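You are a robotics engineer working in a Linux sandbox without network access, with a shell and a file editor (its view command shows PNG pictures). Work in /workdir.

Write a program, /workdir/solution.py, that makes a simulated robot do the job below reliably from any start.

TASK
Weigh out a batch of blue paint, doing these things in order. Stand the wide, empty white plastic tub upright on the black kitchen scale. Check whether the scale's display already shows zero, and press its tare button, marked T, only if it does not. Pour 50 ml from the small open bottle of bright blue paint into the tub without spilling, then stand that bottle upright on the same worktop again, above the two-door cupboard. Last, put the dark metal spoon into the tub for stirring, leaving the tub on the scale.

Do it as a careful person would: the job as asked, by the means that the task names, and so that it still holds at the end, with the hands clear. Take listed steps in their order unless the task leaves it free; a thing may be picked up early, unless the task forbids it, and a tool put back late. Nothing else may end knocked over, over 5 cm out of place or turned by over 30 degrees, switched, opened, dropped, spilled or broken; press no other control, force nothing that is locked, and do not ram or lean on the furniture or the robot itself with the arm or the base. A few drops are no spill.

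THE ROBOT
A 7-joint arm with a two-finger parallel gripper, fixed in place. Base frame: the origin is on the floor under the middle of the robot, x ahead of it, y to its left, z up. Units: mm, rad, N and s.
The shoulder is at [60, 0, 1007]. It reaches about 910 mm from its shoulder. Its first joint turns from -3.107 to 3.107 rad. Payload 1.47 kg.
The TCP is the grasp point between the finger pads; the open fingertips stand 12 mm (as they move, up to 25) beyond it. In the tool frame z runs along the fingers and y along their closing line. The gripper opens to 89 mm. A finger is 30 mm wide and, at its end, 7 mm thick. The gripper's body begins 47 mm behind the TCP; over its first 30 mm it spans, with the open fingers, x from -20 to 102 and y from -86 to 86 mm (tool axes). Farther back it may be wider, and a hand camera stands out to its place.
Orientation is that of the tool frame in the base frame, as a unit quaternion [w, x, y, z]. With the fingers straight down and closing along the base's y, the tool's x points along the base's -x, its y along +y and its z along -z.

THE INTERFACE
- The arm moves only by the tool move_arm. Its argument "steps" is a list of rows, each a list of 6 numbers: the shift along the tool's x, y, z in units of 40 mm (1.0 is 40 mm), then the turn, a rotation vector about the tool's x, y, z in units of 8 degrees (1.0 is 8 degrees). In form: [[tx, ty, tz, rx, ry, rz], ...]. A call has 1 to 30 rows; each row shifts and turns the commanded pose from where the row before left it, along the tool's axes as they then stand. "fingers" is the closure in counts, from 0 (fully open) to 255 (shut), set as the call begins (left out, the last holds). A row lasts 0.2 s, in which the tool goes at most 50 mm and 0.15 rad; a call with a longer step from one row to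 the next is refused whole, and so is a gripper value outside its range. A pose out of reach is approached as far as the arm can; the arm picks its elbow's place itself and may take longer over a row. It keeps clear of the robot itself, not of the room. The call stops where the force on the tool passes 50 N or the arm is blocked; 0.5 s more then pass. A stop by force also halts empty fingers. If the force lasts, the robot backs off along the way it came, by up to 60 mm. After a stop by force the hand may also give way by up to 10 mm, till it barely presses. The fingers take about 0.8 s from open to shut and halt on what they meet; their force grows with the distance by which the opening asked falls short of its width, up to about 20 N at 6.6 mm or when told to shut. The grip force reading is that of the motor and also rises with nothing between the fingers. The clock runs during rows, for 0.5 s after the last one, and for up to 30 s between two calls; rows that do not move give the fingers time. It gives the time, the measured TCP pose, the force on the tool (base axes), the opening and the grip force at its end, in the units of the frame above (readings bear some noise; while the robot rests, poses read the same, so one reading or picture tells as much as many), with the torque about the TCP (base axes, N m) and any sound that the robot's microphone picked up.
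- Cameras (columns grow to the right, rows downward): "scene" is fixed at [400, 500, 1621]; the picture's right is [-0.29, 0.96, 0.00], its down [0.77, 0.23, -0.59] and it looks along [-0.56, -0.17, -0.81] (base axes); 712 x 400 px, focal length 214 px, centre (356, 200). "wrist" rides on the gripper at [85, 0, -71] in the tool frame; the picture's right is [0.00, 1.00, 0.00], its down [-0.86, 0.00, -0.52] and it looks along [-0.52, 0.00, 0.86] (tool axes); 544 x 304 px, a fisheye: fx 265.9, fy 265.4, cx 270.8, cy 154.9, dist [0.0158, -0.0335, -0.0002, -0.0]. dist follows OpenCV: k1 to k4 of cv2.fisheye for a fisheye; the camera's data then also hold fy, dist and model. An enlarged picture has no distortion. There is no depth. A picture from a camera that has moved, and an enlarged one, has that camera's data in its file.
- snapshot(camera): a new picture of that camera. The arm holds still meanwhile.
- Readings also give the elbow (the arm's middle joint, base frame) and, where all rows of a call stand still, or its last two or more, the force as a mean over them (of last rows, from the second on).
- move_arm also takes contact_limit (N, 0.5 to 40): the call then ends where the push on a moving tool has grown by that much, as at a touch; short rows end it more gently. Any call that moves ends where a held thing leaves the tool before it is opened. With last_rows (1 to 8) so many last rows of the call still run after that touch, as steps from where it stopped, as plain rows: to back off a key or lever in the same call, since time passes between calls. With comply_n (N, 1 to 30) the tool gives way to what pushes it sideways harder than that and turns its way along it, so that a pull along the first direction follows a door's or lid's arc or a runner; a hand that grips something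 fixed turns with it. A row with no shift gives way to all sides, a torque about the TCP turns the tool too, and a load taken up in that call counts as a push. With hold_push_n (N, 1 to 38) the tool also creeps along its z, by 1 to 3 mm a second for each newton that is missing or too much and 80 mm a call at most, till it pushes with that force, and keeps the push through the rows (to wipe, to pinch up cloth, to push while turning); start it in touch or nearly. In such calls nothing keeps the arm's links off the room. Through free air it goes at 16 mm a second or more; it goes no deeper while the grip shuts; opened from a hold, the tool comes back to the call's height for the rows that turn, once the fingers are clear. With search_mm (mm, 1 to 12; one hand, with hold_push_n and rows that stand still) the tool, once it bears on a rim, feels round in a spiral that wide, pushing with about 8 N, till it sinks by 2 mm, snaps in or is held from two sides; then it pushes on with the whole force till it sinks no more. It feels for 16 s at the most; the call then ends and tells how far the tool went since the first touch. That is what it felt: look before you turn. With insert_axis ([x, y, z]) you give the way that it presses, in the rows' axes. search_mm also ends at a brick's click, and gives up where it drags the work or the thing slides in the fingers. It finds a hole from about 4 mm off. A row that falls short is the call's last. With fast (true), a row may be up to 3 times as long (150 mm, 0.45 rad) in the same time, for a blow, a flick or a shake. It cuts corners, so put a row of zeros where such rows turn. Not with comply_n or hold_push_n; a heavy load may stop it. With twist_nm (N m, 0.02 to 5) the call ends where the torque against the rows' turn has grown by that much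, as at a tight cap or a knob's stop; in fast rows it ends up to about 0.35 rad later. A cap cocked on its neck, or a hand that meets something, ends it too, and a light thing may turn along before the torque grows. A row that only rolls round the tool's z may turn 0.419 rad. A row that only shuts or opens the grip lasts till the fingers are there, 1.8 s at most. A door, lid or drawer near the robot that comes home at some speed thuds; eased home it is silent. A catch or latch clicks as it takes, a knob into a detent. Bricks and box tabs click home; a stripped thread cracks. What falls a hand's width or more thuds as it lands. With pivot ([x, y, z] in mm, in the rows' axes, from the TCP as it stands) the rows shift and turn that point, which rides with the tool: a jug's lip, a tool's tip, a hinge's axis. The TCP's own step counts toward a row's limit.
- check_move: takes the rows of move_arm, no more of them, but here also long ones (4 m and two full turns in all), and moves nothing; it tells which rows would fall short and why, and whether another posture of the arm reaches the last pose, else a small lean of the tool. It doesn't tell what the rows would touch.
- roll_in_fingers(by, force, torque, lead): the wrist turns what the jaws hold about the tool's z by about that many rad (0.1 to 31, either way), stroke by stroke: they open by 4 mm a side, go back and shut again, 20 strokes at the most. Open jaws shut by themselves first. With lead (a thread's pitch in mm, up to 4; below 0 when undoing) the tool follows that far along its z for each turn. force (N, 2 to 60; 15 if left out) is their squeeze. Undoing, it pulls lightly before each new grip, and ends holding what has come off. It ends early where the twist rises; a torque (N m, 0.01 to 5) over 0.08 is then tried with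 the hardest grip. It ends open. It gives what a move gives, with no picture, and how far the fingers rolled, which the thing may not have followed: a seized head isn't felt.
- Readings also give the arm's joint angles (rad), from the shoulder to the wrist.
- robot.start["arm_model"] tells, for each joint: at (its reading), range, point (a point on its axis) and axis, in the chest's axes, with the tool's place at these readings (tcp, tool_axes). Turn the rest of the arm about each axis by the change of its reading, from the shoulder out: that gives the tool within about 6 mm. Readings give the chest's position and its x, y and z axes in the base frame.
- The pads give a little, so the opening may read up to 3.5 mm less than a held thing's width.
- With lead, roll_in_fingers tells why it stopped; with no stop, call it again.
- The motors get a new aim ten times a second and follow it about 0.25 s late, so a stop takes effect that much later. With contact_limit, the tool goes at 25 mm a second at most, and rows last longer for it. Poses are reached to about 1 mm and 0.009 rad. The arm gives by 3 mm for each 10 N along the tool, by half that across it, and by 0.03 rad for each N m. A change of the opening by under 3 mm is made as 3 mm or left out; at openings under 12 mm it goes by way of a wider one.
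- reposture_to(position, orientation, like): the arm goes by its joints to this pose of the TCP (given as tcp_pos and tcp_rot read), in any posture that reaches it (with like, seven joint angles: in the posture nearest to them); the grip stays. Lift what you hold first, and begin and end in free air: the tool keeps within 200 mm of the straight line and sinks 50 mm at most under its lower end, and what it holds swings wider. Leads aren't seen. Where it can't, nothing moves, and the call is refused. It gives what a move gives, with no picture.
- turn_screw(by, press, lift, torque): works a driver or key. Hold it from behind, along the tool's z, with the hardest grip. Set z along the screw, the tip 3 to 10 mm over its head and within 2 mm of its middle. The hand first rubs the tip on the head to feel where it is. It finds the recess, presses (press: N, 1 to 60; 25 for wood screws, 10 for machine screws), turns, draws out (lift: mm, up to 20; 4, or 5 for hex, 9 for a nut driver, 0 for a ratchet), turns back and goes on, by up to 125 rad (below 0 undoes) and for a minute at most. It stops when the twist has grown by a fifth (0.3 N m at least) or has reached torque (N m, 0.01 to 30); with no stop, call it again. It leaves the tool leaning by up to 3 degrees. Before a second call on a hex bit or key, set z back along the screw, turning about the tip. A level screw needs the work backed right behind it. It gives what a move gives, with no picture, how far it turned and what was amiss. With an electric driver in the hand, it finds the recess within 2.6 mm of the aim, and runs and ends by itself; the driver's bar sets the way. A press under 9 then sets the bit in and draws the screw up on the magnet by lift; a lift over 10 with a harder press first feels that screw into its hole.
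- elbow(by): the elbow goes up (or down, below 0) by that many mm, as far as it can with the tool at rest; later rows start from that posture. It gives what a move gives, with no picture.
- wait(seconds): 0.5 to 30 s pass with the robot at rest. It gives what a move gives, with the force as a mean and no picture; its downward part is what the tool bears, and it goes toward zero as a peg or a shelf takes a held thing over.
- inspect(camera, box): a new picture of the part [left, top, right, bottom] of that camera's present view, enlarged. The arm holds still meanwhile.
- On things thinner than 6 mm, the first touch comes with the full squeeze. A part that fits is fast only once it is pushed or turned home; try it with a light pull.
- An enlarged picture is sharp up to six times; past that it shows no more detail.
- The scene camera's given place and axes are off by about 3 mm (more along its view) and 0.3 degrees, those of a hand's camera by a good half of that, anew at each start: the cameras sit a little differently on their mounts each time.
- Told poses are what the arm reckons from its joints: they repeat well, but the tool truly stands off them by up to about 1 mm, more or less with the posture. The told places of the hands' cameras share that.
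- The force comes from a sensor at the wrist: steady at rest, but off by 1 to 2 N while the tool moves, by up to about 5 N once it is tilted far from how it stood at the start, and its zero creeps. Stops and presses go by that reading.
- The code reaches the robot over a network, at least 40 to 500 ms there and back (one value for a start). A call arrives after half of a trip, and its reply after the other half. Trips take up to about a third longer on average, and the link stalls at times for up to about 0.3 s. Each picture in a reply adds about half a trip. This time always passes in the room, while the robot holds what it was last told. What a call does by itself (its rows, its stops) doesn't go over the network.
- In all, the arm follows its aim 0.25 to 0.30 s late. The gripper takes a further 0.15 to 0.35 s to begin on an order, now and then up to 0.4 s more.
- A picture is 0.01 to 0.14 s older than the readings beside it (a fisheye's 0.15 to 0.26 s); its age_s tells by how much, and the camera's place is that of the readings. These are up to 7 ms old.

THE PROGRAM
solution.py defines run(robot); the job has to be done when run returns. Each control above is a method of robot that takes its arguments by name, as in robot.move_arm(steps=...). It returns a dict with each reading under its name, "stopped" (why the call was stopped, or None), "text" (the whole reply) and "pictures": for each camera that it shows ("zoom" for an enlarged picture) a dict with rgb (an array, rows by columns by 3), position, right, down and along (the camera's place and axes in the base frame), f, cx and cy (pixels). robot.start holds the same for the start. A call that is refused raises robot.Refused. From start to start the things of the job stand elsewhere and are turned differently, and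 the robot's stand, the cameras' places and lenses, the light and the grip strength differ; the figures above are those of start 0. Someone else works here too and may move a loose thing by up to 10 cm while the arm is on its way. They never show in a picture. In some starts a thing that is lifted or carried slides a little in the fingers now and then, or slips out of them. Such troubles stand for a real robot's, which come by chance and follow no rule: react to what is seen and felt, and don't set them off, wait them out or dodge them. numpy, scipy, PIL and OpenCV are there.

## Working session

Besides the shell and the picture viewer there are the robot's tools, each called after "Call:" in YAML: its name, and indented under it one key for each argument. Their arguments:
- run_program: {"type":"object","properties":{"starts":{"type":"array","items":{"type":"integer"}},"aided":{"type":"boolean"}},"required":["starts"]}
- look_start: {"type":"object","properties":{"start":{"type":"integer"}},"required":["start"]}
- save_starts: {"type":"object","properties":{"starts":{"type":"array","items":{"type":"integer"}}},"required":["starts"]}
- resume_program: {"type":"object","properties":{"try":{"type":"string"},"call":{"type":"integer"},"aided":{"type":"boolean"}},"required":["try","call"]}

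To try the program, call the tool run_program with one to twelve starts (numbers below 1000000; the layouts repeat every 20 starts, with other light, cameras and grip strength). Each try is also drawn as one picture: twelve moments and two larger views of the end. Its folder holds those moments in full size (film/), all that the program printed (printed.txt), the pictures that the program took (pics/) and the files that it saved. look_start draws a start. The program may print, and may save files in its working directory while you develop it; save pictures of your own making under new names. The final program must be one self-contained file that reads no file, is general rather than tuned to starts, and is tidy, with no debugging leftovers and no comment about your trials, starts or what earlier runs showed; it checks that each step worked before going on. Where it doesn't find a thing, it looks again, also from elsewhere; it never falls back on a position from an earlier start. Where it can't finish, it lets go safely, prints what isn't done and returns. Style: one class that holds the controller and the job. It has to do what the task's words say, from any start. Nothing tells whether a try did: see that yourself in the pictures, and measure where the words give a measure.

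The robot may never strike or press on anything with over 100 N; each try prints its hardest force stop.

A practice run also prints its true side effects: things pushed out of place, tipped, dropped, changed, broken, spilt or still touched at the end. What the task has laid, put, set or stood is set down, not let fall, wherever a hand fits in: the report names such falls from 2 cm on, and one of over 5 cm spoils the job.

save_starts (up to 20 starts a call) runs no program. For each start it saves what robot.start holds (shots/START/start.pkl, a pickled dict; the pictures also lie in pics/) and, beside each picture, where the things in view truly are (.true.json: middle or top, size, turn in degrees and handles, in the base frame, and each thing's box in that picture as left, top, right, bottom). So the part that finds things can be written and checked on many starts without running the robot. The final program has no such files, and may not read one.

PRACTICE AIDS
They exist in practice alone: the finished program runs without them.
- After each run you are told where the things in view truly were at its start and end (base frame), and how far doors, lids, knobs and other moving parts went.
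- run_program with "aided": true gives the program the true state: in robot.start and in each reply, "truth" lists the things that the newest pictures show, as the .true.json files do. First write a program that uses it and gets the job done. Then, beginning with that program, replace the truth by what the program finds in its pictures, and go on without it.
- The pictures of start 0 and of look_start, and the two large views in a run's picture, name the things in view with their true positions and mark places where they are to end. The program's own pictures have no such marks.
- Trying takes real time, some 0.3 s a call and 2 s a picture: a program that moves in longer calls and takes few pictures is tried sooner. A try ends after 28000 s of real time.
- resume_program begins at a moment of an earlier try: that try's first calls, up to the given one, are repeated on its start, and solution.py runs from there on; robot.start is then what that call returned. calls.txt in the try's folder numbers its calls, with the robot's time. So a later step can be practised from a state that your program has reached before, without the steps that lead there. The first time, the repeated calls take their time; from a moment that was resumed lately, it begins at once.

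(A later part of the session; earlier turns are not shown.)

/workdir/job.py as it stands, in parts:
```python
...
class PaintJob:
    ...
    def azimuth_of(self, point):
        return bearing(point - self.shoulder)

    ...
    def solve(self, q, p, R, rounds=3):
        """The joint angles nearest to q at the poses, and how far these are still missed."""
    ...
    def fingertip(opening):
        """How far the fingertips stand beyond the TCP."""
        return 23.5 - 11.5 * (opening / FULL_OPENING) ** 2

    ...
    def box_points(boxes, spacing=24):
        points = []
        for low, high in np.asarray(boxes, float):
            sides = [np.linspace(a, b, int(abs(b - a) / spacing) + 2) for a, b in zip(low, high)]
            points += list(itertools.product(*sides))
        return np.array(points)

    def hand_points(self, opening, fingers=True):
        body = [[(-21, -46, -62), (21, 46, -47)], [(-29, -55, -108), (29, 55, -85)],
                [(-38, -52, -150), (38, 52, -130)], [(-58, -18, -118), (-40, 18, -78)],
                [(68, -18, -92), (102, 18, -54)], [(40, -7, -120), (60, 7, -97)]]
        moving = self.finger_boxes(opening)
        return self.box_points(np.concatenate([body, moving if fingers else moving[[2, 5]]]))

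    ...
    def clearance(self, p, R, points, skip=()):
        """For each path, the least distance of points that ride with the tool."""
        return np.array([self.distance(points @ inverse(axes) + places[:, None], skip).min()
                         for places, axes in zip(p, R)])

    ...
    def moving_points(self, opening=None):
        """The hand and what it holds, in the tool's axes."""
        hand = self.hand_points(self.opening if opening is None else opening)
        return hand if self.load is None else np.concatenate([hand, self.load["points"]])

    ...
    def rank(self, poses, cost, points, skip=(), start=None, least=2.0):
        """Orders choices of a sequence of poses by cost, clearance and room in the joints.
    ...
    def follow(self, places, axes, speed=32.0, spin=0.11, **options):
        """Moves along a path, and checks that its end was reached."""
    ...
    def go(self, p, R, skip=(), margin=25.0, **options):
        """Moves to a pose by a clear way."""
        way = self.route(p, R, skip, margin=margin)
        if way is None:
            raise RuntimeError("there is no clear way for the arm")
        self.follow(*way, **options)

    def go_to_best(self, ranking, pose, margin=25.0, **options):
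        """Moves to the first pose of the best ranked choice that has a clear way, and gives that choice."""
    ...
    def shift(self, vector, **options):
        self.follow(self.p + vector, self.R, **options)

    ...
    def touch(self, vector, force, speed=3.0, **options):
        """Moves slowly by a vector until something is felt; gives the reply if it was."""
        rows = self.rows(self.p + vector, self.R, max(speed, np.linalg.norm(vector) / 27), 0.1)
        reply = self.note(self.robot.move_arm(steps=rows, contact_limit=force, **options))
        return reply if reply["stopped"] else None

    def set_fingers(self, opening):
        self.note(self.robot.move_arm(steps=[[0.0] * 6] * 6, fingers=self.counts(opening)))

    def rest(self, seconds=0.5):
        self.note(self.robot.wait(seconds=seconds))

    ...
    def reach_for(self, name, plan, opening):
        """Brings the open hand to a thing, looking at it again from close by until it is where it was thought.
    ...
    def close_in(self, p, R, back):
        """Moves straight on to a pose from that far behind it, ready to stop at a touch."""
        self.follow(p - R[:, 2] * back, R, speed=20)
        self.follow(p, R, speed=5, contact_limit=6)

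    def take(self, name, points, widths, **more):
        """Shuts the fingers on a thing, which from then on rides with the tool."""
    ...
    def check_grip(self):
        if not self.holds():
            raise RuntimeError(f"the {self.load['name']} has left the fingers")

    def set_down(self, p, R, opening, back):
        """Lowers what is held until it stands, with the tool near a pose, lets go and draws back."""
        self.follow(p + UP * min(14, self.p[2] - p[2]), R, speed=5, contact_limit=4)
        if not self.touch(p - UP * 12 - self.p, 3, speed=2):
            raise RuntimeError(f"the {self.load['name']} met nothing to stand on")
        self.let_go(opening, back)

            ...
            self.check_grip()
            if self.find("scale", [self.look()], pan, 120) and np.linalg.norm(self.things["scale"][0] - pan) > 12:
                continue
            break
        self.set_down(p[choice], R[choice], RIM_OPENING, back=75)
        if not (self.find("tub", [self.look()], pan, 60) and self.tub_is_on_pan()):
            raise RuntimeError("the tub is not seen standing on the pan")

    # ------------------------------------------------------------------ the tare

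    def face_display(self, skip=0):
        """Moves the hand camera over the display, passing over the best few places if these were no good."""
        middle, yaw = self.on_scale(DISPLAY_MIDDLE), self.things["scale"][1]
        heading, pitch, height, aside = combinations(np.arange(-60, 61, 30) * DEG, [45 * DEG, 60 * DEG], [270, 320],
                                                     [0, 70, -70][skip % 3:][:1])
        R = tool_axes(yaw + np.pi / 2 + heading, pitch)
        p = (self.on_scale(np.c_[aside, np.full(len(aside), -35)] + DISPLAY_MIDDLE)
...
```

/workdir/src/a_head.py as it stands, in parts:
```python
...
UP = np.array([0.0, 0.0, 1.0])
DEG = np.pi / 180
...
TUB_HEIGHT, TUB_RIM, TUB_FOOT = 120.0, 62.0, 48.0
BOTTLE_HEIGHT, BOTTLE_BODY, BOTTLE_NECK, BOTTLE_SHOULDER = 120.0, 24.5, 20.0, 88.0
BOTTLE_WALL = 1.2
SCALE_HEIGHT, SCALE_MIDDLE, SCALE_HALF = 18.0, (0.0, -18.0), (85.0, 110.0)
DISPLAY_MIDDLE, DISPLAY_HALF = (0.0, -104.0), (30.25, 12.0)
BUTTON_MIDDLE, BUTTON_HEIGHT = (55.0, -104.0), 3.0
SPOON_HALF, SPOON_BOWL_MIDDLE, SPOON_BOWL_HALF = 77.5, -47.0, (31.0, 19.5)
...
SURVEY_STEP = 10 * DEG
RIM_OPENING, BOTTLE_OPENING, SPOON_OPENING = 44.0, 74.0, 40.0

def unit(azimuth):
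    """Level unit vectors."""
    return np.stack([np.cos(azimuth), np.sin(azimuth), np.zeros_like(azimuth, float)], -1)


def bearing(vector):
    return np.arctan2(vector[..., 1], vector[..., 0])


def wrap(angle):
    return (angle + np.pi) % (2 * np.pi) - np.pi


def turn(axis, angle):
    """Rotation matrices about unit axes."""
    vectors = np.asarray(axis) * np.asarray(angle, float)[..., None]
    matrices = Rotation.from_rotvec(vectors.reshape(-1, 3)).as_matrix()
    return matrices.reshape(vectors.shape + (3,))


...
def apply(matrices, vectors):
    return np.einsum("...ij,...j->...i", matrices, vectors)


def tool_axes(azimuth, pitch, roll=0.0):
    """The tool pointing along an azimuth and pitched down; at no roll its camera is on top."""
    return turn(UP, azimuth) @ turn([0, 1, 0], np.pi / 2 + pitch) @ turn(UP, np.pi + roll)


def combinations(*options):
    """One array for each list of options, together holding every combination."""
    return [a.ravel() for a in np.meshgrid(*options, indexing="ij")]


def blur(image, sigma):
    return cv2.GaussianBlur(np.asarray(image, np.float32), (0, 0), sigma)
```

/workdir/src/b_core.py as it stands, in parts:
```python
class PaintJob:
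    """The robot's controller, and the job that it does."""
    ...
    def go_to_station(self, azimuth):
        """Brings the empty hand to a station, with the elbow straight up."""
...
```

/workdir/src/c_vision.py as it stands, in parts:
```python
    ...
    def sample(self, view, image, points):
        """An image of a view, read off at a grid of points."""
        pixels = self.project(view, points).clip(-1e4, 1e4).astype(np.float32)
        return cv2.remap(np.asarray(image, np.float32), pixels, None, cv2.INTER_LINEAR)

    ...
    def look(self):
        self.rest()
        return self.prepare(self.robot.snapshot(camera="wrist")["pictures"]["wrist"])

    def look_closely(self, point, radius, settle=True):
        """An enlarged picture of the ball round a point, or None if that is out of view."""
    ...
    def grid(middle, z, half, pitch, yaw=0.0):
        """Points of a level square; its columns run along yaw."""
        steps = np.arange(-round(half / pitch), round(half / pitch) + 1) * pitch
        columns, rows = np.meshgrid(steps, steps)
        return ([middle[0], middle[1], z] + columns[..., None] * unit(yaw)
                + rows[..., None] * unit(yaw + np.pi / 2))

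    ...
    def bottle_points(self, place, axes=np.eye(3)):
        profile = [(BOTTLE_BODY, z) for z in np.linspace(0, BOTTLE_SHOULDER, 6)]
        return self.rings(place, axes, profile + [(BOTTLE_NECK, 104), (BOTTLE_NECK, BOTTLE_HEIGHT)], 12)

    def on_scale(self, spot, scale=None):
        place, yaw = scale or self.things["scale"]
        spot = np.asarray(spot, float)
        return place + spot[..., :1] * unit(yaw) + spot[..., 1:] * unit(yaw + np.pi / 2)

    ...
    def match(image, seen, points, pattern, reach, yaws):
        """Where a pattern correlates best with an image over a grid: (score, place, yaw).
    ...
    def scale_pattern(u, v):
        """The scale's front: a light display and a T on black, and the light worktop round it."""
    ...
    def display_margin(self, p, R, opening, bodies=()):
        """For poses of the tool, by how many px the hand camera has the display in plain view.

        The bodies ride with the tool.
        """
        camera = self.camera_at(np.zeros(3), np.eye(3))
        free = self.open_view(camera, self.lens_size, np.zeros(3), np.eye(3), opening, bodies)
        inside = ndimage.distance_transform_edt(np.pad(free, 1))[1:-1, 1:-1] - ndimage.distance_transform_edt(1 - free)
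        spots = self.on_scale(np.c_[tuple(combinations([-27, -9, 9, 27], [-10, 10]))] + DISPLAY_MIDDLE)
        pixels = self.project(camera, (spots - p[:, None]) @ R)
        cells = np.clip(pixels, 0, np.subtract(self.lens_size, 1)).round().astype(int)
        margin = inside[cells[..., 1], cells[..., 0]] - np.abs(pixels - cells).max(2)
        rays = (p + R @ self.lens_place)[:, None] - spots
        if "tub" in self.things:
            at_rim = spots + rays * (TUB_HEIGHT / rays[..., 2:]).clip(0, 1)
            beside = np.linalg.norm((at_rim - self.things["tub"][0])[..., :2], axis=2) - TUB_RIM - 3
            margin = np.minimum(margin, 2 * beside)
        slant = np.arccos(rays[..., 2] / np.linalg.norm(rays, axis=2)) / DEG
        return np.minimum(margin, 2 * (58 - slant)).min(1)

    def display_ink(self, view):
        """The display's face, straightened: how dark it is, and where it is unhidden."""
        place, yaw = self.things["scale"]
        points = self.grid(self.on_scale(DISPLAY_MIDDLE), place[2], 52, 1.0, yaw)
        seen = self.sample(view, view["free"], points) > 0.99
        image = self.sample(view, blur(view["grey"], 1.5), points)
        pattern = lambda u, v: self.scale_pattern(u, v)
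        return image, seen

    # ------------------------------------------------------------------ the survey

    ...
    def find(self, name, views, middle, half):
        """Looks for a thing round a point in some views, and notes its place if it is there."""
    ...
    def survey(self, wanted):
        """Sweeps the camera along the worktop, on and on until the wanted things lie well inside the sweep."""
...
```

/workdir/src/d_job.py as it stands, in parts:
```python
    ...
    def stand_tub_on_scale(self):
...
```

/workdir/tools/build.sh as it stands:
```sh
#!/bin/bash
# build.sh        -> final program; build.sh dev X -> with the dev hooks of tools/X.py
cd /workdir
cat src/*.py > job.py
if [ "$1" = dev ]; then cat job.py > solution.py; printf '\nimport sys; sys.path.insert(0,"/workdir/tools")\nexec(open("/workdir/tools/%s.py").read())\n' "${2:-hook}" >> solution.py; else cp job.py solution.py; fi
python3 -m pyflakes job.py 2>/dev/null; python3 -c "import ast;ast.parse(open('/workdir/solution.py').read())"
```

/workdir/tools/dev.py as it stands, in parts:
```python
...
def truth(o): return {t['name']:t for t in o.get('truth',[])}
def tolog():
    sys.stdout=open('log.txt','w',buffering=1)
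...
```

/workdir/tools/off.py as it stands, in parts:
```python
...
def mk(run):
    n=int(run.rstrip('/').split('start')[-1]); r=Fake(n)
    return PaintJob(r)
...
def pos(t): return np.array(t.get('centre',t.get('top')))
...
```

```bash
cd /workdir && python3 - <<'EOF'
s=open('src/d_job.py').read()
i=s.index("    # ------------------------------------------------------------------ the tare")
s=s[:i]+'''    # ------------------------------------------------------------------ the scale

    def face_display(self, aside):
        """Moves the hand camera over the scale's display, or that far to its right."""
        heading, pitch, height = combinations(np.arange(-60, 61, 30) * DEG, [45 * DEG, 60 * DEG], [270, 320])
        R = tool_axes(self.things["scale"][1] + np.pi / 2 + heading, pitch)
        p = self.on_scale(np.add(DISPLAY_MIDDLE, (aside, -35))) + UP * height[:, None] - R @ self.lens_place
        cost = np.where(self.display_margin(p, R, self.opening) > 8, 0.3 * height + 20 * np.abs(heading), np.inf)
        self.go_to_best(self.rank([(p, R)], cost, self.moving_points(), least=20), (p, R))

    def weigh(self):
        """The grams on the display, read with the empty hand from one place after another."""
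        for aside in (0, 80, -80):
            self.face_display(aside)
            if self.find("scale", [self.look()], self.things["scale"][0], 120):
                grams = self.steady_reading()
                if grams is not None:
                    return grams
        raise RuntimeError("the display cannot be read")

    def steady_reading(self):
        """The grams on the display once they have stopped changing, or None if they cannot be read."""
        readings = [self.reading()]
        while len(readings) < 8 and (len(readings) < 2 or readings[-1] != readings[-2]):
            self.rest(1.0)
            readings.append(self.reading())
        return readings[-1]

    def reading(self):
        view = self.look_closely(self.on_scale(DISPLAY_MIDDLE), 48, settle=False)
        return None if view is None else self.read_display(view)

    def press_tare(self):
        button = self.on_scale(BUTTON_MIDDLE) + UP * BUTTON_HEIGHT
        away, lean, flip = combinations(np.arange(-60, 61, 20) * DEG, [14 * DEG, 22 * DEG], [-1, 1])
        away = away + bearing(button - self.things["tub"][0])
        R = turn(unit(away + np.pi / 2), lean) @ tool_axes(away + flip * np.pi / 2, np.pi / 2)
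        p = button - unit(away) * 5 - R[..., 2] * self.fingertip(0) + UP * 7 * np.sin(lean)[:, None]
        before = (p - R[..., 2] * 90 + UP * 10, R)
        self.set_fingers(0)
        choice = self.go_to_best(self.rank([before, (p, R)], 40 * lean, self.moving_points(), ["scale"]), before)
        seen = self.things["scale"]
        if self.find("scale", [self.look()], seen[0], 120) and np.linalg.norm(self.things["scale"][0] - seen[0]) > 12:
            return
        self.follow(p[choice] + self.on_scale(BUTTON_MIDDLE) - self.on_scale(BUTTON_MIDDLE, seen) + UP * 10,
                    R[choice], speed=15)
        self.touch(-UP * 18, 6, speed=2)
        self.follow([self.p + UP * 12, before[0][choice]], [self.R, R[choice]], speed=15)

    def zero_scale(self):
        for _ in range(3):
            if self.weigh() == 0:
                return
            self.press_tare()
        if self.weigh() != 0:
            raise RuntimeError("the display does not show zero")

    # ------------------------------------------------------------------ the paint

    def pour_pose(self, load, way, tilt):
        """The tool with the bottle tilted, its lip over the tub and its side just clear of the rim.

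        A way of pouring is the azimuth that the mouth tips toward, by how much that
        is to the left of the hand's own, and an extra height.
        """
        toward, sideways, extra = way
        axes = turn(unit(toward + np.pi / 2), tilt + np.zeros_like(toward)) @ turn(UP, toward - sideways)
        to_rim, bulge = TUB_RIM - LIP_SHORT, BOTTLE_BODY - BOTTLE_MOUTH
        sine, cosine = np.maximum(np.sin(tilt), 1e-3), np.maximum(np.cos(tilt), 0)
        below = np.minimum((to_rim * cosine + bulge) / sine, BOTTLE_HEIGHT * cosine + bulge * sine + 8)
        lip = (self.things["tub"][0] - unit(toward) * LIP_SHORT
               + UP * np.asarray(TUB_HEIGHT + 15 + below + extra)[..., None])
        foot = lip - apply(axes, UP * BOTTLE_HEIGHT + unit(sideways) * BOTTLE_MOUTH)
        R = axes @ load["axes"].T
        return foot - R @ load["foot"], R

    def plan_pour(self, load, start=None):
        """Ranks the ways of pouring in which the hand camera has the display in view: ranking, ways."""
        ways = combinations(np.arange(0, 360, 12) * DEG, np.arange(-75, 76, 15) * DEG, [0, 20])
        poses = [self.pour_pose(load, ways, tilt * DEG) for tilt in (0, 20, 40, 58, 74, 90)]
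        margin = np.min([self.display_margin(p, R, 2 * BOTTLE_BODY, [load["points"]]) for p, R in poses[3:]], 0)
        cost = np.where(margin > 0, 600 / (margin.clip(0, 30) + 6) + ways[2] + 15 * np.abs(ways[1]), np.inf)
        points = np.concatenate([self.hand_points(2 * BOTTLE_BODY), load["points"]])
        return self.rank(poses, cost, points, start=start, least=9), ways

    def plan_bottle_grip(self):
        """Ranks grips from the side, the camera underneath, together with the pour that each allows."""
        place = self.things["bottle"][0]
        heading, pitch = combinations(np.arange(-110, 111, 10) * DEG, [35 * DEG, 46 * DEG])
        heading = heading + self.azimuth_of(place)
        R = tool_axes(heading, pitch, np.pi)
        p = place + UP * np.interp(pitch, [35 * DEG, 46 * DEG], [67, 57])[:, None]
        lookout = (p - R[..., 2] * 90 + UP * 20, R)
        grips = self.rank([lookout, (p - R[..., 2] * 45, R), (p, R), (p + UP * 40, R)], np.zeros(len(p)),
                          self.hand_points(BOTTLE_OPENING), ["bottle", "worktop"])
        pours, ranking = {}, []
        standing = self.things.pop("bottle")
        for cost, choice, first, last in grips:
            kind = (pitch[choice], last[6] > 0)
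            if kind not in pours:
                load = {"foot": (place - p[choice]) @ R[choice], "axes": R[choice].T @ turn(UP, heading[choice]),
                        "points": (self.bottle_points(place) - p[choice]) @ R[choice]}
                pours[kind] = self.plan_pour(load, (p[choice] + UP * 40, R[choice], last))[0]
            if pours[kind]:
                ranking.append((cost + pours[kind][0][0], choice, first, last))
        self.things["bottle"] = standing
        return sorted(ranking, key=lambda entry: entry[0]), lookout, (p, R)

    def take_bottle(self):
        self.close_in(*self.reach_for("bottle", self.plan_bottle_grip, BOTTLE_OPENING), back=55)
        axes = self.R.T @ turn(UP, bearing(self.R[:, 2]))
        self.take("bottle", self.bottle_points(self.things["bottle"][0]), (43, 54), opening=BOTTLE_OPENING, axes=axes)
        self.shift(UP * 35, speed=8)
        self.check_grip()

    def tilt_to(self, tilt, spin=0.06):
        """Tilts the bottle over the tub, about its lip."""
        steps = np.linspace(self.tilt, tilt, int(abs(tilt - self.tilt) / (5 * DEG)) + 2)[1:]
        self.tilt = tilt
        poses = [self.pour_pose(self.load, self.way, step) for step in steps]
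        self.follow([p for p, _ in poses], [R for _, R in poses], speed=15, spin=spin)
        self.check_grip()

    def bring_bottle_to_tub(self):
        ranking, ways = self.plan_pour(self.load)
        choice = self.go_to_best(ranking, self.pour_pose(self.load, ways, 0.0), speed=20, spin=0.08)
        self.way, self.tilt = [option[choice] for option in ways], 0.0
        self.check_grip()

    def put_back(self):
        """Stands what is held where it was taken from."""
        p, R = self.load["home"]
        self.go(p + UP * 35, R, margin=20, speed=20, spin=0.08)
        self.check_grip()
        self.set_down(p, R, self.load["opening"], back=90)

    # ------------------------------------------------------------------ the spoon

    def plan_spoon_grip(self):
        """Ranks pinches of the handle from above, the hand leaning a little toward the handle's end."""
        place, yaw = self.things["spoon"]
        lean, roll = np.array([[12, 20, 5, 24], [180, 180, 180, 0]]) * DEG
        R = tool_axes(np.full(4, yaw + np.pi), np.pi / 2 - lean, roll)
        p = (place + unit(yaw) * SPOON_GRIP - R[..., 2] * self.fingertip(SPOON_OPENING)
             + UP * 10 * np.sin(lean)[:, None])
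        lookout = (p + UP * 90 - unit(yaw) * np.where(roll == 0, 75, 15)[:, None], R)
        ranking = self.rank([lookout, (p + UP * 40, R), (p, R)], np.array([0.0, 10, 15, 40]),
                            self.hand_points(SPOON_OPENING), ["worktop"])
        return ranking, lookout, (p, R)

    def take_spoon(self):
        p, R = self.reach_for("spoon", self.plan_spoon_grip, SPOON_OPENING)
        self.follow([p + UP * 40, p + UP * 14], [R, R], speed=15)
        if not self.touch(-UP * 22, 3, speed=2):
            raise RuntimeError("the fingers did not meet the worktop beside the spoon")
        self.shift(UP * 2.5)
        place, yaw = self.things["spoon"]
        axes = turn(UP, yaw)
        outline = self.box_points([[(-SPOON_HALF, -20, 0), (-15, 20, 12)], [(-15, 0, 4), (SPOON_HALF, 0, 4)]])
        self.take("spoon", outline @ axes.T + place, (4, 18), opening=SPOON_OPENING, axes=self.R.T @ axes)
        self.shift(UP * 40, speed=8)
        self.check_grip()

    def stand_spoon_in_tub(self):
        """Lowers the spoon steeply, bowl first, until it touches the tub's bottom, and lets it lean on the wall."""
        handle, slope = combinations(np.arange(0, 360, 15) * DEG, [58 * DEG, 66 * DEG])
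        axes = turn(UP, handle) @ turn([0, -1, 0], slope)
        R = axes @ self.load["axes"].T
        tip = self.load["foot"] + self.load["axes"] @ [-SPOON_HALF, 0, 9]
        p = self.things["tub"][0] - unit(handle) * 24 + UP * 5 - R @ tip
        above = (p + UP * (TUB_HEIGHT + 30), R)
        ranking = self.rank([above, (p + UP * 60, R), (p, R)], 20 * slope, self.hand_points(SPOON_OPENING, False))
        choice = self.go_to_best(ranking, above, speed=22, spin=0.09)
        self.check_grip()
        self.follow(p[choice] + UP * 30, R[choice], speed=10, contact_limit=3)
        self.touch(-UP * 30, 2, speed=2)
        self.load = None
        self.set_fingers(SPOON_OPENING - 6)
        self.follow([self.p - self.R[:, 2] * 25 + UP * 15, self.p - self.R[:, 2] * 40 + UP * 110], [self.R] * 2, speed=12)
'''
open('src/d_job.py','w').write(s)
s=open('src/a_head.py').read()
s=s.replace("44.0, 74.0, 40.0","44.0, 74.0, 36.0\nLIP_SHORT, SPOON_GRIP = 14.0, 45.0").replace("BOTTLE_WALL = 1.2","BOTTLE_WALL, BOTTLE_MOUTH = 1.2, 19.0")
open('src/a_head.py','w').write(s)
s=open('src/c_vision.py').read()
i=s.index("    def display_ink"); k=s.index("    # ------------------------------------------------------------------ the survey")
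s=s[:i]+'''    @classmethod
    def display_pattern(cls, u, v):
        light, weight = cls.scale_pattern(u, v)
        return light, weight * (np.abs(u) < DISPLAY_HALF[0] + 6) * (np.abs(v) < DISPLAY_HALF[1] + 6)

    def display_face(self, view):
        """The part of the display that holds the figures, straightened, or None if it is not all seen."""
        place, yaw = self.things["scale"]
        grey = blur(view["grey"], 2.0)
        points = self.grid(self.on_scale(DISPLAY_MIDDLE), place[2], 46, 0.5)
        seen = self.sample(view, view["free"], points) > 0.99
        score, middle, yaw = self.match(self.sample(view, grey, points), seen, points, self.display_pattern, 41,
                                        yaw + np.array([-2, 0, 2]) * DEG)
        if score < 0.4:
            return None
        spots = np.stack(np.meshgrid(np.arange(-32, 32.1, 0.5), np.arange(13, -13.1, -0.5)), -1)
        return self.sample(view, grey, self.on_scale(spots, (middle, yaw)))

'''+s[k:]
s=s.replace("combinations([-27, -9, 9, 27], [-10, 10])","combinations([-30, -12, 6, 20], [-11, 11])")
open('src/c_vision.py','w').write(s)
EOF
bash tools/build.sh dev sweep
cat > /tmp/t7.py <<'EOF'
from off import *
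import job
def setup(n):
    run=(glob.glob(f'runs/009_start{n}')+glob.glob(f'runs/010_start{n}'))[0]
    j=mk(run); T=json.load(open(run+'/truth.json'))
    for t in json.load(open(f'shots/{n%20}/pics/000_scene.true.json'))['things']: T.setdefault(t['name'],t)
    N={'tub':'rinse tub','scale':'kitchen scale pan','bottle':'cyan paint bottle','spoon':'old spoon'}
    for k,v in N.items():
        p=pos(T[v]); 
        if k!='scale': p[2]=870
        j.things[k]=(p,T[v]['yaw']*DEG if k in('scale','spoon') else 0.)
    pts=j.grid(pos(T['paint cupboard worktop']),870,700,2.); tall=np.zeros(pts.shape[:2],bool); low=tall.copy()
    for k,t in T.items():
        if 'centre' in t and 'size' in t and 850<t.get('foot_top_z',[0])[0]<880 and k not in N.values() and 'scale' not in k:
            m=np.linalg.norm(pts[...,:2]-pos(t)[:2],axis=2)<min(t['size'][:2])/2+5
            if t['foot_top_z'][1]>980: tall|=m
            else: low|=m
    j.clutter=dict(corner=pts[0,0,:2],pitch=2.,inset=np.full(tall.shape,100.),gaps=[(h,2*(ndimage.distance_transform_edt(~m)-ndimage.distance_transform_edt(m))) for h,m in((220,tall),(45,low)) if m.any()])
    return j
def station(j,az):
    j.p,j.R=j.station(az); j.q=j.solve(np.array([[wrap(az), -0.8, 0, 2.25, 0, 0.95, 0]]), j.p, j.R, rounds=12)[0][0]
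if __name__=='__main__':
  for n in [n for n in range(20,40) if n!=28]:
    j=setup(n); j.things['tub']=(j.things['scale'][0],0.); j.opening=74
    station(j,j.azimuth_of(j.things['bottle'][0])); t=time.time()
    rk,look,(p,R)=j.plan_bottle_grip()
    if not rk: print(n,'NONE'); continue
    c,i,q0,q1=rk[0]; place=j.things.pop('bottle')[0]; h=bearing(R[i][:,2])
    load={"foot": (place - p[i]) @ R[i], "axes": R[i].T @ turn(UP, h),"points": (j.bottle_points(place) - p[i]) @ R[i]}
    pr,ways=j.plan_pour(load,(p[i]+UP*40,R[i],q1)); k=pr[0][1]; w=[o[k] for o in ways]
    P=[j.pour_pose(load,w,a*DEG) for a in (0,20,40,58,74,90)]
    m=[j.display_margin(a[None],b[None],49,[load['points']])[0] for a,b in P[3:]]
    g=j.clearance(np.array([[a for a,b in P]]),np.array([[b for a,b in P]]),np.r_[j.hand_points(49),load['points']])[0]
    print(n,'grips',len(rk),'cost %.0f head %.0f pitch %.0f q7 %.1f'%(c,wrap(h-j.azimuth_of(place))/DEG,np.arcsin(-R[i][2,2])/DEG,q1[6]),'| pours',len(pr),'cost %.0f toward %.0f side %.0f extra %d'%(pr[0][0],wrap(w[0]-j.things['scale'][1]-np.pi/2)/DEG,w[1]/DEG,w[2]),np.round(m),'gap %.0f'%g,pr[0][3].round(1),'%.1fs'%(time.time()-t))
EOF
cp /tmp/t7.py tools/plan_off.py; ./py tools/plan_off.py
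```

```text
20 grips 26 cost 154 head -30 pitch 35 q7 -1.2 | pours 11 cost 113 toward -45 side -30 extra 20 [60. 64. 45.] gap 21 [ 1.1  0.3  0.1  1.5  0.8  1.2 -2.4] 1.0s
21 grips 28 cost 153 head -110 pitch 35 q7 -0.7 | pours 12 cost 113 toward -45 side -30 extra 20 [61. 65. 47.] gap 21 [ 0.5  0.5  0.7  1.4  0.5  1.2 -2.3] 1.0s
22 grips 9 cost 187 head -10 pitch 35 q7 -1.2 | pours 10 cost 113 toward -45 side -30 extra 20 [61. 64. 48.] gap 21 [ 1.1  0.5 -0.   1.3  0.8  1.3 -2.4] 1.0s
23 grips 24 cost 153 head -110 pitch 35 q7 -0.6 | pours 13 cost 113 toward -57 side -30 extra 20 [66. 72. 44.] gap 21 [ 0.9  0.2  0.3  1.7  0.8  1.  -2.3] 1.2s
24 grips 30 cost 153 head 70 pitch 35 q7 1.2 | pours 14 cost 113 toward 51 side 30 extra 20 [66. 74. 44.] gap 21 [-0.7 -0.8  1.4  1.9 -0.   1.3  2.3] 1.0s
25 grips 26 cost 155 head -20 pitch 35 q7 -1.2 | pours 10 cost 113 toward -69 side -30 extra 20 [58. 63. 41.] gap 21 [ 1.   0.1 -0.   1.9  0.9  1.  -2.3] 1.0s
26 grips 22 cost 153 head -110 pitch 35 q7 -0.6 | pours 11 cost 113 toward -45 side -30 extra 20 [60. 63. 47.] gap 21 [ 0.8  0.5  0.6  1.5  0.5  1.  -2.2] 1.0s
27 grips 45 cost 153 head -50 pitch 35 q7 -1.1 | pours 19 cost 113 toward -72 side -30 extra 20 [56. 63. 36.] gap 21 [ 0.4 -0.2 -0.4  2.2  0.8  1.  -2.4] 1.0s
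29 grips 11 cost 195 head 10 pitch 35 q7 -2.1 | pours 2 cost 119 toward -81 side -30 extra 20 [50. 56. 25.] gap 21 [ 2.3  0.1 -1.   1.9  0.9  0.6 -2. ] 0.9s
30 grips 24 cost 153 head -110 pitch 35 q7 -0.8 | pours 7 cost 113 toward -45 side -30 extra 20 [61. 65. 48.] gap 21 [ 0.7  0.7  0.9  1.2  0.2  1.1 -2. ] 0.9s
31 grips 35 cost 153 head -100 pitch 35 q7 -0.9 | pours 7 cost 113 toward -45 side -30 extra 20 [61. 64. 46.] gap 21 [ 0.8  0.6  0.7  1.2  0.4  1.1 -2.1] 0.9s
32 grips 6 cost 195 head -80 pitch 35 q7 -1.2 | pours 20 cost 113 toward -72 side -30 extra 20 [56. 62. 38.] gap 21 [ 0.9 -0.4 -0.9  2.2  0.5  1.  -2.3] 0.7s
33 grips 24 cost 153 head -80 pitch 35 q7 -1.2 | pours 10 cost 113 toward -45 side -30 extra 20 [61. 65. 48.] gap 21 [ 0.9  0.5  0.4  1.3  0.6  1.2 -2.3] 0.9s
34 grips 36 cost 153 head -80 pitch 35 q7 -1.0 | pours 12 cost 113 toward -45 side -30 extra 20 [61. 65. 47.] gap 21 [ 0.8  0.5  0.4  1.4  0.6  1.2 -2.3] 0.9s
35 grips 9 cost 170 head -10 pitch 35 q7 -1.1 | pours 11 cost 113 toward -45 side -30 extra 20 [60. 64. 47.] gap 21 [ 1.3  0.4 -0.1  1.5  0.9  1.2 -2.4] 1.0s
36 grips 26 cost 153 head -60 pitch 35 q7 -1.2 | pours 12 cost 113 toward -69 side -30 extra 20 [58. 64. 42.] gap 21 [ 0.9  0.1  0.2  1.9  0.9  0.9 -2.3] 1.0s
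37 grips 28 cost 153 head -100 pitch 35 q7 -0.8 | pours 12 cost 113 toward -69 side -30 extra 20 [58. 64. 42.] gap 21 [ 0.6  0.1  0.6  1.9  0.8  0.8 -2.2] 1.0s
38 grips 5 cost 214 head 20 pitch 35 q7 1.3 | pours 5 cost 150 toward 87 side 30 extra 20 [43. 45.  7.] gap 21 [ 0.4  0.1  0.8  1.9 -0.9  1.2  2.5] 0.7s
39 grips 36 cost 153 head -60 pitch 35 q7 -1.1 | pours 13 cost 113 toward -69 side -30 extra 20 [58. 63. 41.] gap 21 [ 1.2 -0.1 -0.   2.   0.9  0.8 -2.2] 1.1s
```

```bash
cd /workdir && python3 - <<'EOF'
s=open('src/d_job.py').read()
s=s.replace('''        heading = heading + self.azimuth_of(place)
        R = tool_axes(heading, pitch, np.pi)''','''        awkward, heading = 6 * heading ** 2, heading + self.azimuth_of(place)
        R = tool_axes(heading, pitch, np.pi)''').replace("(p + UP * 40, R)], np.zeros(len(p)),","(p + UP * 40, R)], awkward,")
open('src/d_job.py','w').write(s)
EOF
cat > tools/spy.py <<'EOF'
from dev import tolog, truth, json
import pickle, traceback, time as _time
np.set_printoptions(precision=2,suppress=True,linewidth=200)
NAMES={'tub':'rinse tub','scale':'kitchen scale pan','bottle':'cyan paint bottle','spoon':'old spoon'}
TRUE={}
class Spy:
    def __init__(s,r): s._r=r; s.start=r.start; s.Refused=r.Refused; s.n=0
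    def __getattr__(s,k):
        f=getattr(s._r,k)
        def g(**kw):
            s.n+=1
            try: o=f(**kw)
            except s.Refused as e: print('  #%d'%s.n,k,'REFUSED',e); raise
            TRUE.update(truth(o))
            if k=='move_arm':
                print('  #%d t%.1f'%(s.n,o['time']),len(kw['steps']),{a:b for a,b in kw.items() if a!='steps'} or '',o['tcp_pos'],'op',o['opening'],'q',np.round(o['joint angles'],1),o['stopped'] and ('STOP '+o['stopped'][:90]) or '',o.get('heard') or '')
            if k=='check_move' and 'would fall short' in o['text']: print('  CHECK',o['text'][:200])
            return o
        return g
def spy_on(j):
    f=j.find
    def find(name,*a):
        r=f(name,*a); tt=TRUE.get(NAMES[name]); e=''
        if r and tt:
            p,y=j.things[name]; e='err %s'%(p[:2]-np.array(tt.get('centre',tt.get('top')))[:2]).round(1)+(' yaw %.1f'%(wrap(y-tt['yaw']*DEG)/DEG) if name in('scale','spoon') else '')+(' tilt %s'%tt['tilt'] if tt.get('tilt') else '')
        print('FIND',name,len(a[0]),'%.2f'%j.last_score,r and j.things[name][0].round(1),e,'lvl %.1f'%j.level if name=='bottle' and r else '')
        return r
    j.find=find
    for m in ('survey','stand_tub_on_scale','weigh','press_tare','take_bottle','bring_bottle_to_tub','put_back','take_spoon','stand_spoon_in_tub','recover','pour'):
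        if hasattr(j,m):
            def w(*a,_f=getattr(j,m),_m=m,**k):
                print('==',_m,a,'call',j.robot.n,'t',j.time); r=_f(*a,**k)
                if r is not None: print('== ->',r)
                return r
            setattr(j,m,w)
EOF
cat > tools/cal.py <<'EOF'
exec(open('/workdir/tools/spy.py').read())
def run(robot):
    tolog(); j=PaintJob(Spy(robot)); spy_on(j); F=[]
    def rd(view):
        F.append((j.time,getattr(j,'tilt',0)/DEG,j.display_face(view))); pickle.dump(F,open('faces.pkl','wb')); return 1
    j.read_display=rd
    try:
        j.survey(['tub','bottle','scale','spoon'])
        j.stand_tub_on_scale(); j.weigh(); j.press_tare(); j.weigh()
        j.go_to_station(j.azimuth_of(j.things['bottle'][0]))
        j.take_bottle(); j.look(); j.bring_bottle_to_tub(); j.look(); j.tilt_to(55*DEG); j.look()
        for a in (58,61,64,67,70,73,76,79,82,85):
            j.tilt_to(a*DEG)
            for k in range(2 if a<64 else 6):
                j.rest(); j.reading()
        j.look()
        j.tilt_to(60*DEG,spin=.1)
        for k in range(4): j.rest(); j.reading()
        j.tilt_to(0.); j.look()
        j.put_back(); j.find('bottle',[j.look()],j.things['bottle'][0],100)
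        j.go_to_station(j.azimuth_of(j.things['spoon'][0]))
        j.take_spoon(); j.look(); j.stand_spoon_in_tub(); j.look(); j.weigh()
    except Exception: traceback.print_exc(file=sys.stdout); j.look()
EOF
bash tools/build.sh dev cal
```

```text
(no output)
```

Call:
run_program:
  starts: [0,24]
  aided: true

```text
start 0: the program ran to its end; ended at 35 s after 28 calls; force stops 0; side effects: none; picture: runs/012_start0/film.png
truly, at the start (base frame, mm): rinse tub middle [296.0, 346.0, 930.0], turned -66.0 degrees; kitchen scale pan top [213.0, 619.0, 888.0], turned -45.0 degrees; kitchen scale tare button middle [178.0, 506.0, 889.0], slid to -0.0 (shut 0.0, open 2.0); cyan paint bottle middle [366.0, 462.0, 930.0], turned -11.0 degrees; paint cupboard worktop top [480.0, 380.0, 870.0], turned -45.0 degrees; old spoon middle [548.0, 85.0, 873.0], turned -106.0 degrees
truly, at the end (base frame, mm): rinse tub middle [296.0, 346.0, 930.0], turned -66.0 degrees; kitchen scale pan top [213.0, 619.0, 888.0], turned -45.0 degrees; kitchen scale tare button middle [178.0, 506.0, 889.0], slid to -0.0 (shut 0.0, open 2.0); cyan paint bottle middle [366.0, 462.0, 930.0], turned -11.0 degrees; paint cupboard worktop top [480.0, 380.0, 870.0], turned -45.0 degrees; old spoon middle [548.0, 85.0, 873.0], turned -106.0 degrees
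truly, parts that move: kitchen scale tare button slides from 0 (shut) to 2 (open) mm: -0 at the start, -0 to -0 on the way, -0 at the end

start 24: the program ran to its end; ended at 348 s after 285 calls; force stops 0; side effects: none; picture: runs/012_start24/film.png
truly, at the start (base frame, mm): rinse tub middle [513.0, 181.0, 930.0], turned 116.0 degrees; kitchen scale pan top [405.0, 356.0, 888.0], turned -45.0 degrees; kitchen scale tare button middle [370.0, 244.0, 889.0], slid to -0.0 (shut 0.0, open 2.0); cyan paint bottle middle [689.0, 66.0, 930.0], turned 34.0 degrees; paint cupboard worktop top [445.0, 344.0, 870.0], turned -45.0 degrees; old spoon middle [548.0, -70.0, 873.0], turned -68.0 degrees; kitchen scale middle [392.0, 344.0, 879.0], turned -45.0 degrees; white nozzle cap middle [689.0, 259.0, 1053.0], turned -45.0 degrees
truly, at the end (base frame, mm): rinse tub middle [404.0, 358.0, 948.0], turned 115.0 degrees; kitchen scale tare button middle [370.0, 244.0, 889.0], slid to -0.0 (shut 0.0, open 2.0); cyan paint bottle middle [689.0, 66.0, 930.0], turned 31.0 degrees; paint cupboard worktop top [445.0, 344.0, 870.0], turned -45.0 degrees; kitchen scale middle [392.0, 344.0, 879.0], turned -45.0 degrees; white nozzle tip middle [689.0, 259.0, 1077.0], turned -45.0 degrees; white nozzle cap middle [689.0, 259.0, 1053.0], turned -45.0 degrees; white squeeze bottle middle [689.0, 259.0, 955.0], turned -45.0 degrees; cyan bottle cap middle [672.0, 177.0, 885.0], turned 45.0 degrees; white bottle cap middle [816.0, 216.0, 1015.0], turned -45.0 degrees
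truly, parts that move: kitchen scale tare button slides from 0 (shut) to 2 (open) mm: -0 at the start, -0 to 1.7 on the way, -0 at the end; right paint cupboard door turns from 0 (shut) to 108 (open) degrees: 0 at the start, 0 to 0 on the way, 0 at the end
```

```bash
cd /workdir && cat runs/012_start0/log.txt | cut -c1-200; grep -v "^  #.* 2 " runs/012_start24/log.txt | cut -c1-220
```

```text
== survey (['tub', 'bottle', 'scale', 'spoon'],) call 0 t 0.0
FIND tub 5 0.57 [296.9 347.  870. ] err [0.9 1. ] 
FIND bottle 5 0.89 [369.1 461.5 870. ] err [ 3.1 -0.5] lvl 78.8
FIND scale 5 0.90 [212.5 619.6 888. ] err [-0.5  0.6] yaw -0.0 
FIND spoon 5 0.51 False  
  #25 reposture_to REFUSED it found no way there; nothing moved
  #26 t33.6 16  [-105.1, 341.8, 1229.1] op 88.8 q [ 2.1 -0.8 -0.1  2.3 -0.1  0.9  0.1]  
Traceback (most recent call last):
  File "solution.py", line 444, in go_to_station
    reply = self.note(self.robot.reposture_to(
                      ~~~~~~~~~~~~~~~~~~~~~~~^
  File "<string>", line 12, in g
Refused: it found no way there; nothing moved

During handling of the above exception, another exception occurred:

Traceback (most recent call last):
  File "<string>", line 8, in run
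  File "<string>", line 32, in w
  File "solution.py", line 865, in survey
    self.go_to_station(middle + step * SURVEY_STEP)
    ~~~~~~~~~~~~~~~~~~^^^^^^^^^^^^^^^^^^^^^^^^^^^^^
  File "solution.py", line 448, in go_to_station
    self.go(p, R)
    ~~~~~~~^^^^^^
  File "solution.py", line 391, in go
    self.follow(*way, **options)
    ~~~~~~~~~~~^^^^^^^^^^^^^^^^^
  File "solution.py", line 384, in follow
    raise RuntimeError("the arm fell short of its aim")
RuntimeError: the arm fell short of its aim
== survey (['tub', 'bottle', 'scale', 'spoon'],) call 0 t 0.0
FIND tub 5 0.70 [515.1 179.6 870. ] err [ 2.1 -1.4] 
FIND bottle 5 0.90 [692.5  62.3 870. ] err [ 3.5 -3.7] lvl 79.9
FIND scale 5 0.90 [405.6 354.1 888. ] err [ 0.6 -1.9] yaw -0.0 
FIND spoon 5 0.91 [548.9 -71.  870. ] err [ 0.9 -1. ] yaw 0.0 tilt 4 
FIND tub 9 0.69 [514.  179.7 870. ] err [ 1.  -1.3] 
FIND bottle 9 0.85 [691.4  63.4 870. ] err [ 2.4 -2.6] lvl 79.9
FIND scale 9 0.89 [405.6 354.2 888. ] err [ 0.6 -1.8] yaw -0.0 
FIND spoon 9 0.93 [548.2 -70.9 870. ] err [ 0.2 -0.9] yaw 0.0 tilt 4 
== stand_tub_on_scale () call 27 t 30.0
  #28 t40.5 6 {'fingers': 129} [416.4, -131.8, 1229.9] op 44.5 q [-0.3 -0.8 -0.   2.3 -0.   0.9  0. ]  
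  #30 t44.2 14  [467.9, 132.2, 1052.4] op 44.0 q [-0.3 -0.3  0.6  2.1  0.2  1.2  0.9]  
FIND tub 1 0.36 [449.5 220.7 870. ] err [-136.5   91.7] 
  #34 t47.1 4  [402.0, 173.4, 1052.4] op 44.0 q [-0.3 -0.5  0.6  2.2  0.3  1.3  1. ]  
FIND tub 1 0.32 [411.5 226.7 888. ] err [-174.5   97.7] 
  #38 t55.3 30  [364.9, 179.4, 1070.3] op 44.0 q [ 0.3 -0.5  0.1  2.2  0.1  1.3 -1.9]  
FIND tub 1 0.27 False  
== survey (['tub'],) call 41 t 57.4
  #42 t62.5 21  [387.2, 192.5, 1229.9] op 44.0 q [-0.1 -0.9  0.3  2.3  0.5  1.  -0.4]  
FIND tub 9 0.65 [587.  127.8 870. ] err [ 1.  -1.2] 
  #71 t93.6 29  [540.1, 81.6, 1053.4] op 44.5 q [ 0.5 -0.1 -0.3  1.9  0.1  1.2 -2.2]  
FIND tub 1 0.65 [587.  128.8 870. ] err [ 1.  -0.2] 
  #74 t96.1 3  [542.4, 83.4, 1017.2] op 44.0 q [ 0.5 -0.  -0.3  1.9  0.1  1.1 -2.2]  
  #75 t99.0 11 {'contact_limit': 6} [545.4, 88.1, 978.0] op 44.0 q [ 0.5  0.  -0.3  2.   0.1  1.  -2.2]  
  #76 t101.6 6 {'fingers': 255} [545.4, 88.1, 978.0] op 5.5 q [ 0.5  0.  -0.3  2.   0.1  1.  -2.2]  
  #77 t104.0 9  [545.2, 87.5, 1020.0] op 5.5 q [ 0.5 -0.  -0.3  1.9  0.1  1.1 -2.2]  
  #79 t108.3 17  [364.2, 314.2, 1019.9] op 5.5 q [ 0.7 -0.2  0.1  2.1  0.   1.1 -1.6]  
FIND scale 1 0.69 [405.6 355.2 888. ] err [ 0.6 -0.8] yaw -0.0 
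  #82 t111.4 4 {'contact_limit': 4} [365.2, 312.8, 1009.7] op 5.5 q [ 0.7 -0.2  0.1  2.2  0.   1.1 -1.6]  
  #83 t114.2 15 {'contact_limit': 3} [364.6, 314.0, 996.8] op 5.5 q [ 0.7 -0.2  0.1  2.2  0.   1.  -1.6] STOP stopped in row 11: the force on the tool changed by as much as was asked; the commanded po 
  #84 t116.6 6 {'fingers': 129} [364.6, 314.0, 996.8] op 44.0 q [ 0.7 -0.2  0.1  2.2  0.   1.  -1.6]  
  #85 t119.0 9  [358.4, 307.9, 1071.2] op 44.0 q [ 0.7 -0.3  0.1  2.   0.   1.3 -1.6]  
FIND tub 1 0.66 [405.6 356.7 888. ] err [ 1.6 -0.3] 
== weigh () call 87 t 120.1
  #89 t126.8 28  [270.9, 266.2, 1054.7] op 44.0 q [ 0.2 -0.8  0.7  2.4  0.1  1.2  1.1]  
FIND scale 1 0.89 [404.6 355.2 888. ] err [-0.4 -0.8] yaw -0.0 
== -> 1
== press_tare () call 94 t 130.3
  #95 t133.1 6 {'fingers': 255} [270.9, 266.2, 1054.6] op 0.0 q [ 0.2 -0.8  0.7  2.4  0.1  1.2  1.1]  
  #97 t136.6 13  [384.9, 208.2, 1008.2] op 0.0 q [ 0.5 -0.3 -0.2  2.3  0.4  1.2 -0.2]  
FIND scale 1 0.76 [405.9 353.  888. ] err [ 0.9 -3. ] yaw -1.0 
  #100 t140.8 9  [369.5, 238.3, 926.0] op 0.0 q [ 0.6 -0.2 -0.1  2.4  0.5  0.9 -0.2]  
  #101 t143.7 12 {'contact_limit': 6} [370.1, 238.1, 912.5] op 0.0 q [ 0.6 -0.2 -0.1  2.5  0.5  0.9 -0.2] STOP stopped in row 11: the force on the tool changed by as much as was asked; the commanded po click
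  #102 t146.3 10  [384.0, 207.3, 1008.7] op 0.0 q [ 0.5 -0.3 -0.1  2.3  0.4  1.2 -0.2]  
== weigh () call 102 t 146.3
  #104 t149.8 13  [268.5, 266.7, 1053.6] op 0.0 q [ 0.2 -0.9  0.7  2.4  0.1  1.2  1.1]  
FIND scale 1 0.90 [404.6 355.2 888. ] err [-0.4 -0.8] yaw -0.0 
== -> 1
  #110 t157.3 15  [294.3, 299.6, 1230.1] op 0.0 q [ 0.8 -0.8  0.1  2.3  0.1  0.9 -0.1]  
== take_bottle () call 111 t 158.9
  #112 t161.8 6 {'fingers': 43} [438.3, 38.7, 1229.8] op 74.0 q [ 0.1 -0.8  0.   2.3 -0.   0.9  0. ]  
  #114 t169.5 30  [603.3, 44.5, 1030.4] op 74.0 q [-0.3 -0.1  0.3  2.3  1.   0.5  1.8]  
  #115 t171.2 5  [620.5, 43.7, 1009.2] op 74.0 q [-0.2 -0.1  0.4  2.3  1.7  0.1  1.4]  
FIND bottle 1 0.99 [690.4  65.8 870. ] err [ 1.4 -0.2] lvl 78.7
  #118 t173.9 4  [647.4, 53.6, 968.0] op 74.0 q [-0.2  0.1  0.4  2.1  2.1  0.1  0.9]  
  #119 t177.3 14 {'contact_limit': 6} [689.8, 65.5, 937.1] op 74.0 q [-0.1  0.3  0.3  1.9  2.3  0.   0.7]  
  #120 t179.7 6 {'fingers': 255} [689.8, 65.5, 937.1] op 48.8 q [-0.1  0.3  0.3  1.9  2.3  0.   0.7]  
  #121 t182.0 8  [689.9, 65.6, 972.0] op 48.8 q [-0.3  0.3  0.5  1.9  2.  -0.   1. ]  
== bring_bottle_to_tub () call 123 t 183.1
  #125 t190.0 28  [408.0, 322.4, 1119.0] op 48.5 q [ 0.  -0.6  0.5  2.4  1.3  0.8  1.8]  
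  #128 t195.9 20  [412.5, 288.4, 1068.7] op 48.5 q [-0.4 -0.6  1.   2.2  0.3  1.   2.2]  
  #247 t280.0 8  [412.7, 287.4, 1067.9] op 48.5 q [-0.4 -0.6  1.   2.1  0.3  1.1  2.2]  
  #256 t290.1 21  [409.2, 322.8, 1117.5] op 48.5 q [ 0.1 -0.6  0.5  2.4  1.3  0.8  1.8]  
== put_back () call 258 t 291.2
  #259 t297.3 26  [688.9, 66.6, 971.9] op 48.5 q [-0.1  0.3  0.4  2.   2.   0.   1.1]  
  #260 t299.5 8 {'contact_limit': 4} [690.5, 65.1, 950.5] op 48.5 q [-0.1  0.3  0.3  1.9  2.1  0.   0.9]  
  #261 t302.2 15 {'contact_limit': 3} [690.2, 64.9, 938.5] op 48.5 q [-0.   0.3  0.2  1.9  2.2  0.1  0.8] STOP stopped in row 10: the force on the tool changed by as much as was asked; the commanded po 
  #262 t304.4 6 {'fingers': 43} [690.2, 64.8, 938.5] op 73.5 q [-0.   0.3  0.2  1.9  2.2  0.1  0.8]  
  #263 t307.0 10  [619.0, 45.4, 989.8] op 73.5 q [-0.1 -0.   0.3  2.2  1.9  0.1  1.2]  
FIND bottle 1 0.68 [691.2  65.2 870. ] err [ 2.2 -0.8] lvl 66.7
  #266 t315.1 30  [450.4, 32.0, 1214.5] op 73.5 q [ 0.1 -0.7  0.1  2.2 -0.1  1.   0.3]  
  #267 t316.5 4  [438.7, 30.7, 1230.4] op 73.5 q [ 0.2 -0.8 -0.1  2.3 -0.1  0.9  0.1]  
== take_spoon () call 268 t 317.7
  #269 t320.1 6 {'fingers': 152} [436.4, -54.8, 1230.1] op 35.5 q [-0.1 -0.8 -0.   2.3 -0.   0.9  0. ]  
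  #271 t324.4 17  [560.5, -103.2, 982.9] op 35.5 q [-0.4  0.2  0.2  1.7  0.1  1.4  0.9]  
FIND spoon 1 0.81 [548.  -70.7 870. ] err [ 0.  -0.7] yaw 0.0 tilt 4 
  #274 t328.9 9  [566.5, -116.3, 907.0] op 35.5 q [-0.4  0.3  0.2  1.8  0.1  1.2  0.8]  
  #275 t331.3 14 {'contact_limit': 3} [566.5, -116.3, 897.2] op 36.0 q [-0.4  0.3  0.2  1.8  0.1  1.1  0.8] STOP stopped in row 9: the force on the tool changed by as much as was asked; the commanded pos 
  #277 t334.8 6 {'fingers': 255} [566.5, -116.2, 899.1] op 13.2 q [-0.4  0.3  0.2  1.8  0.1  1.1  0.8]  
  #278 t337.2 9  [566.3, -116.2, 939.5] op 13.2 q [-0.4  0.3  0.2  1.7  0.1  1.2  0.9]  
== stand_spoon_in_tub () call 280 t 338.3
  #282 t345.6 30  [474.2, 290.2, 1162.6] op 13.2 q [ 0.1 -0.3  0.6  2.  -0.5  1.   1.1]  
  #283 t347.0 6  [420.8, 351.0, 1167.0] op 0.0 q [ 0.2 -0.4  0.7  2.1 -0.6  0.8  1.2] STOP stopped in row 5: the held thing left the tool; the commanded pose is now the measured one thud
Traceback (most recent call last):
  File "<string>", line 22, in run
  File "<string>", line 32, in w
  File "solution.py", line 1150, in stand_spoon_in_tub
    choice = self.go_to_best(ranking, above, speed=22, spin=0.09)
  File "solution.py", line 398, in go_to_best
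    self.follow(*way, **options)
    ~~~~~~~~~~~^^^^^^^^^^^^^^^^^
  File "solution.py", line 380, in follow
    raise RuntimeError("the arm was stopped: " + str(reply["stopped"]))
RuntimeError: the arm was stopped: stopped in row 5: the held thing left the tool; the commanded pose is now the measured one
```

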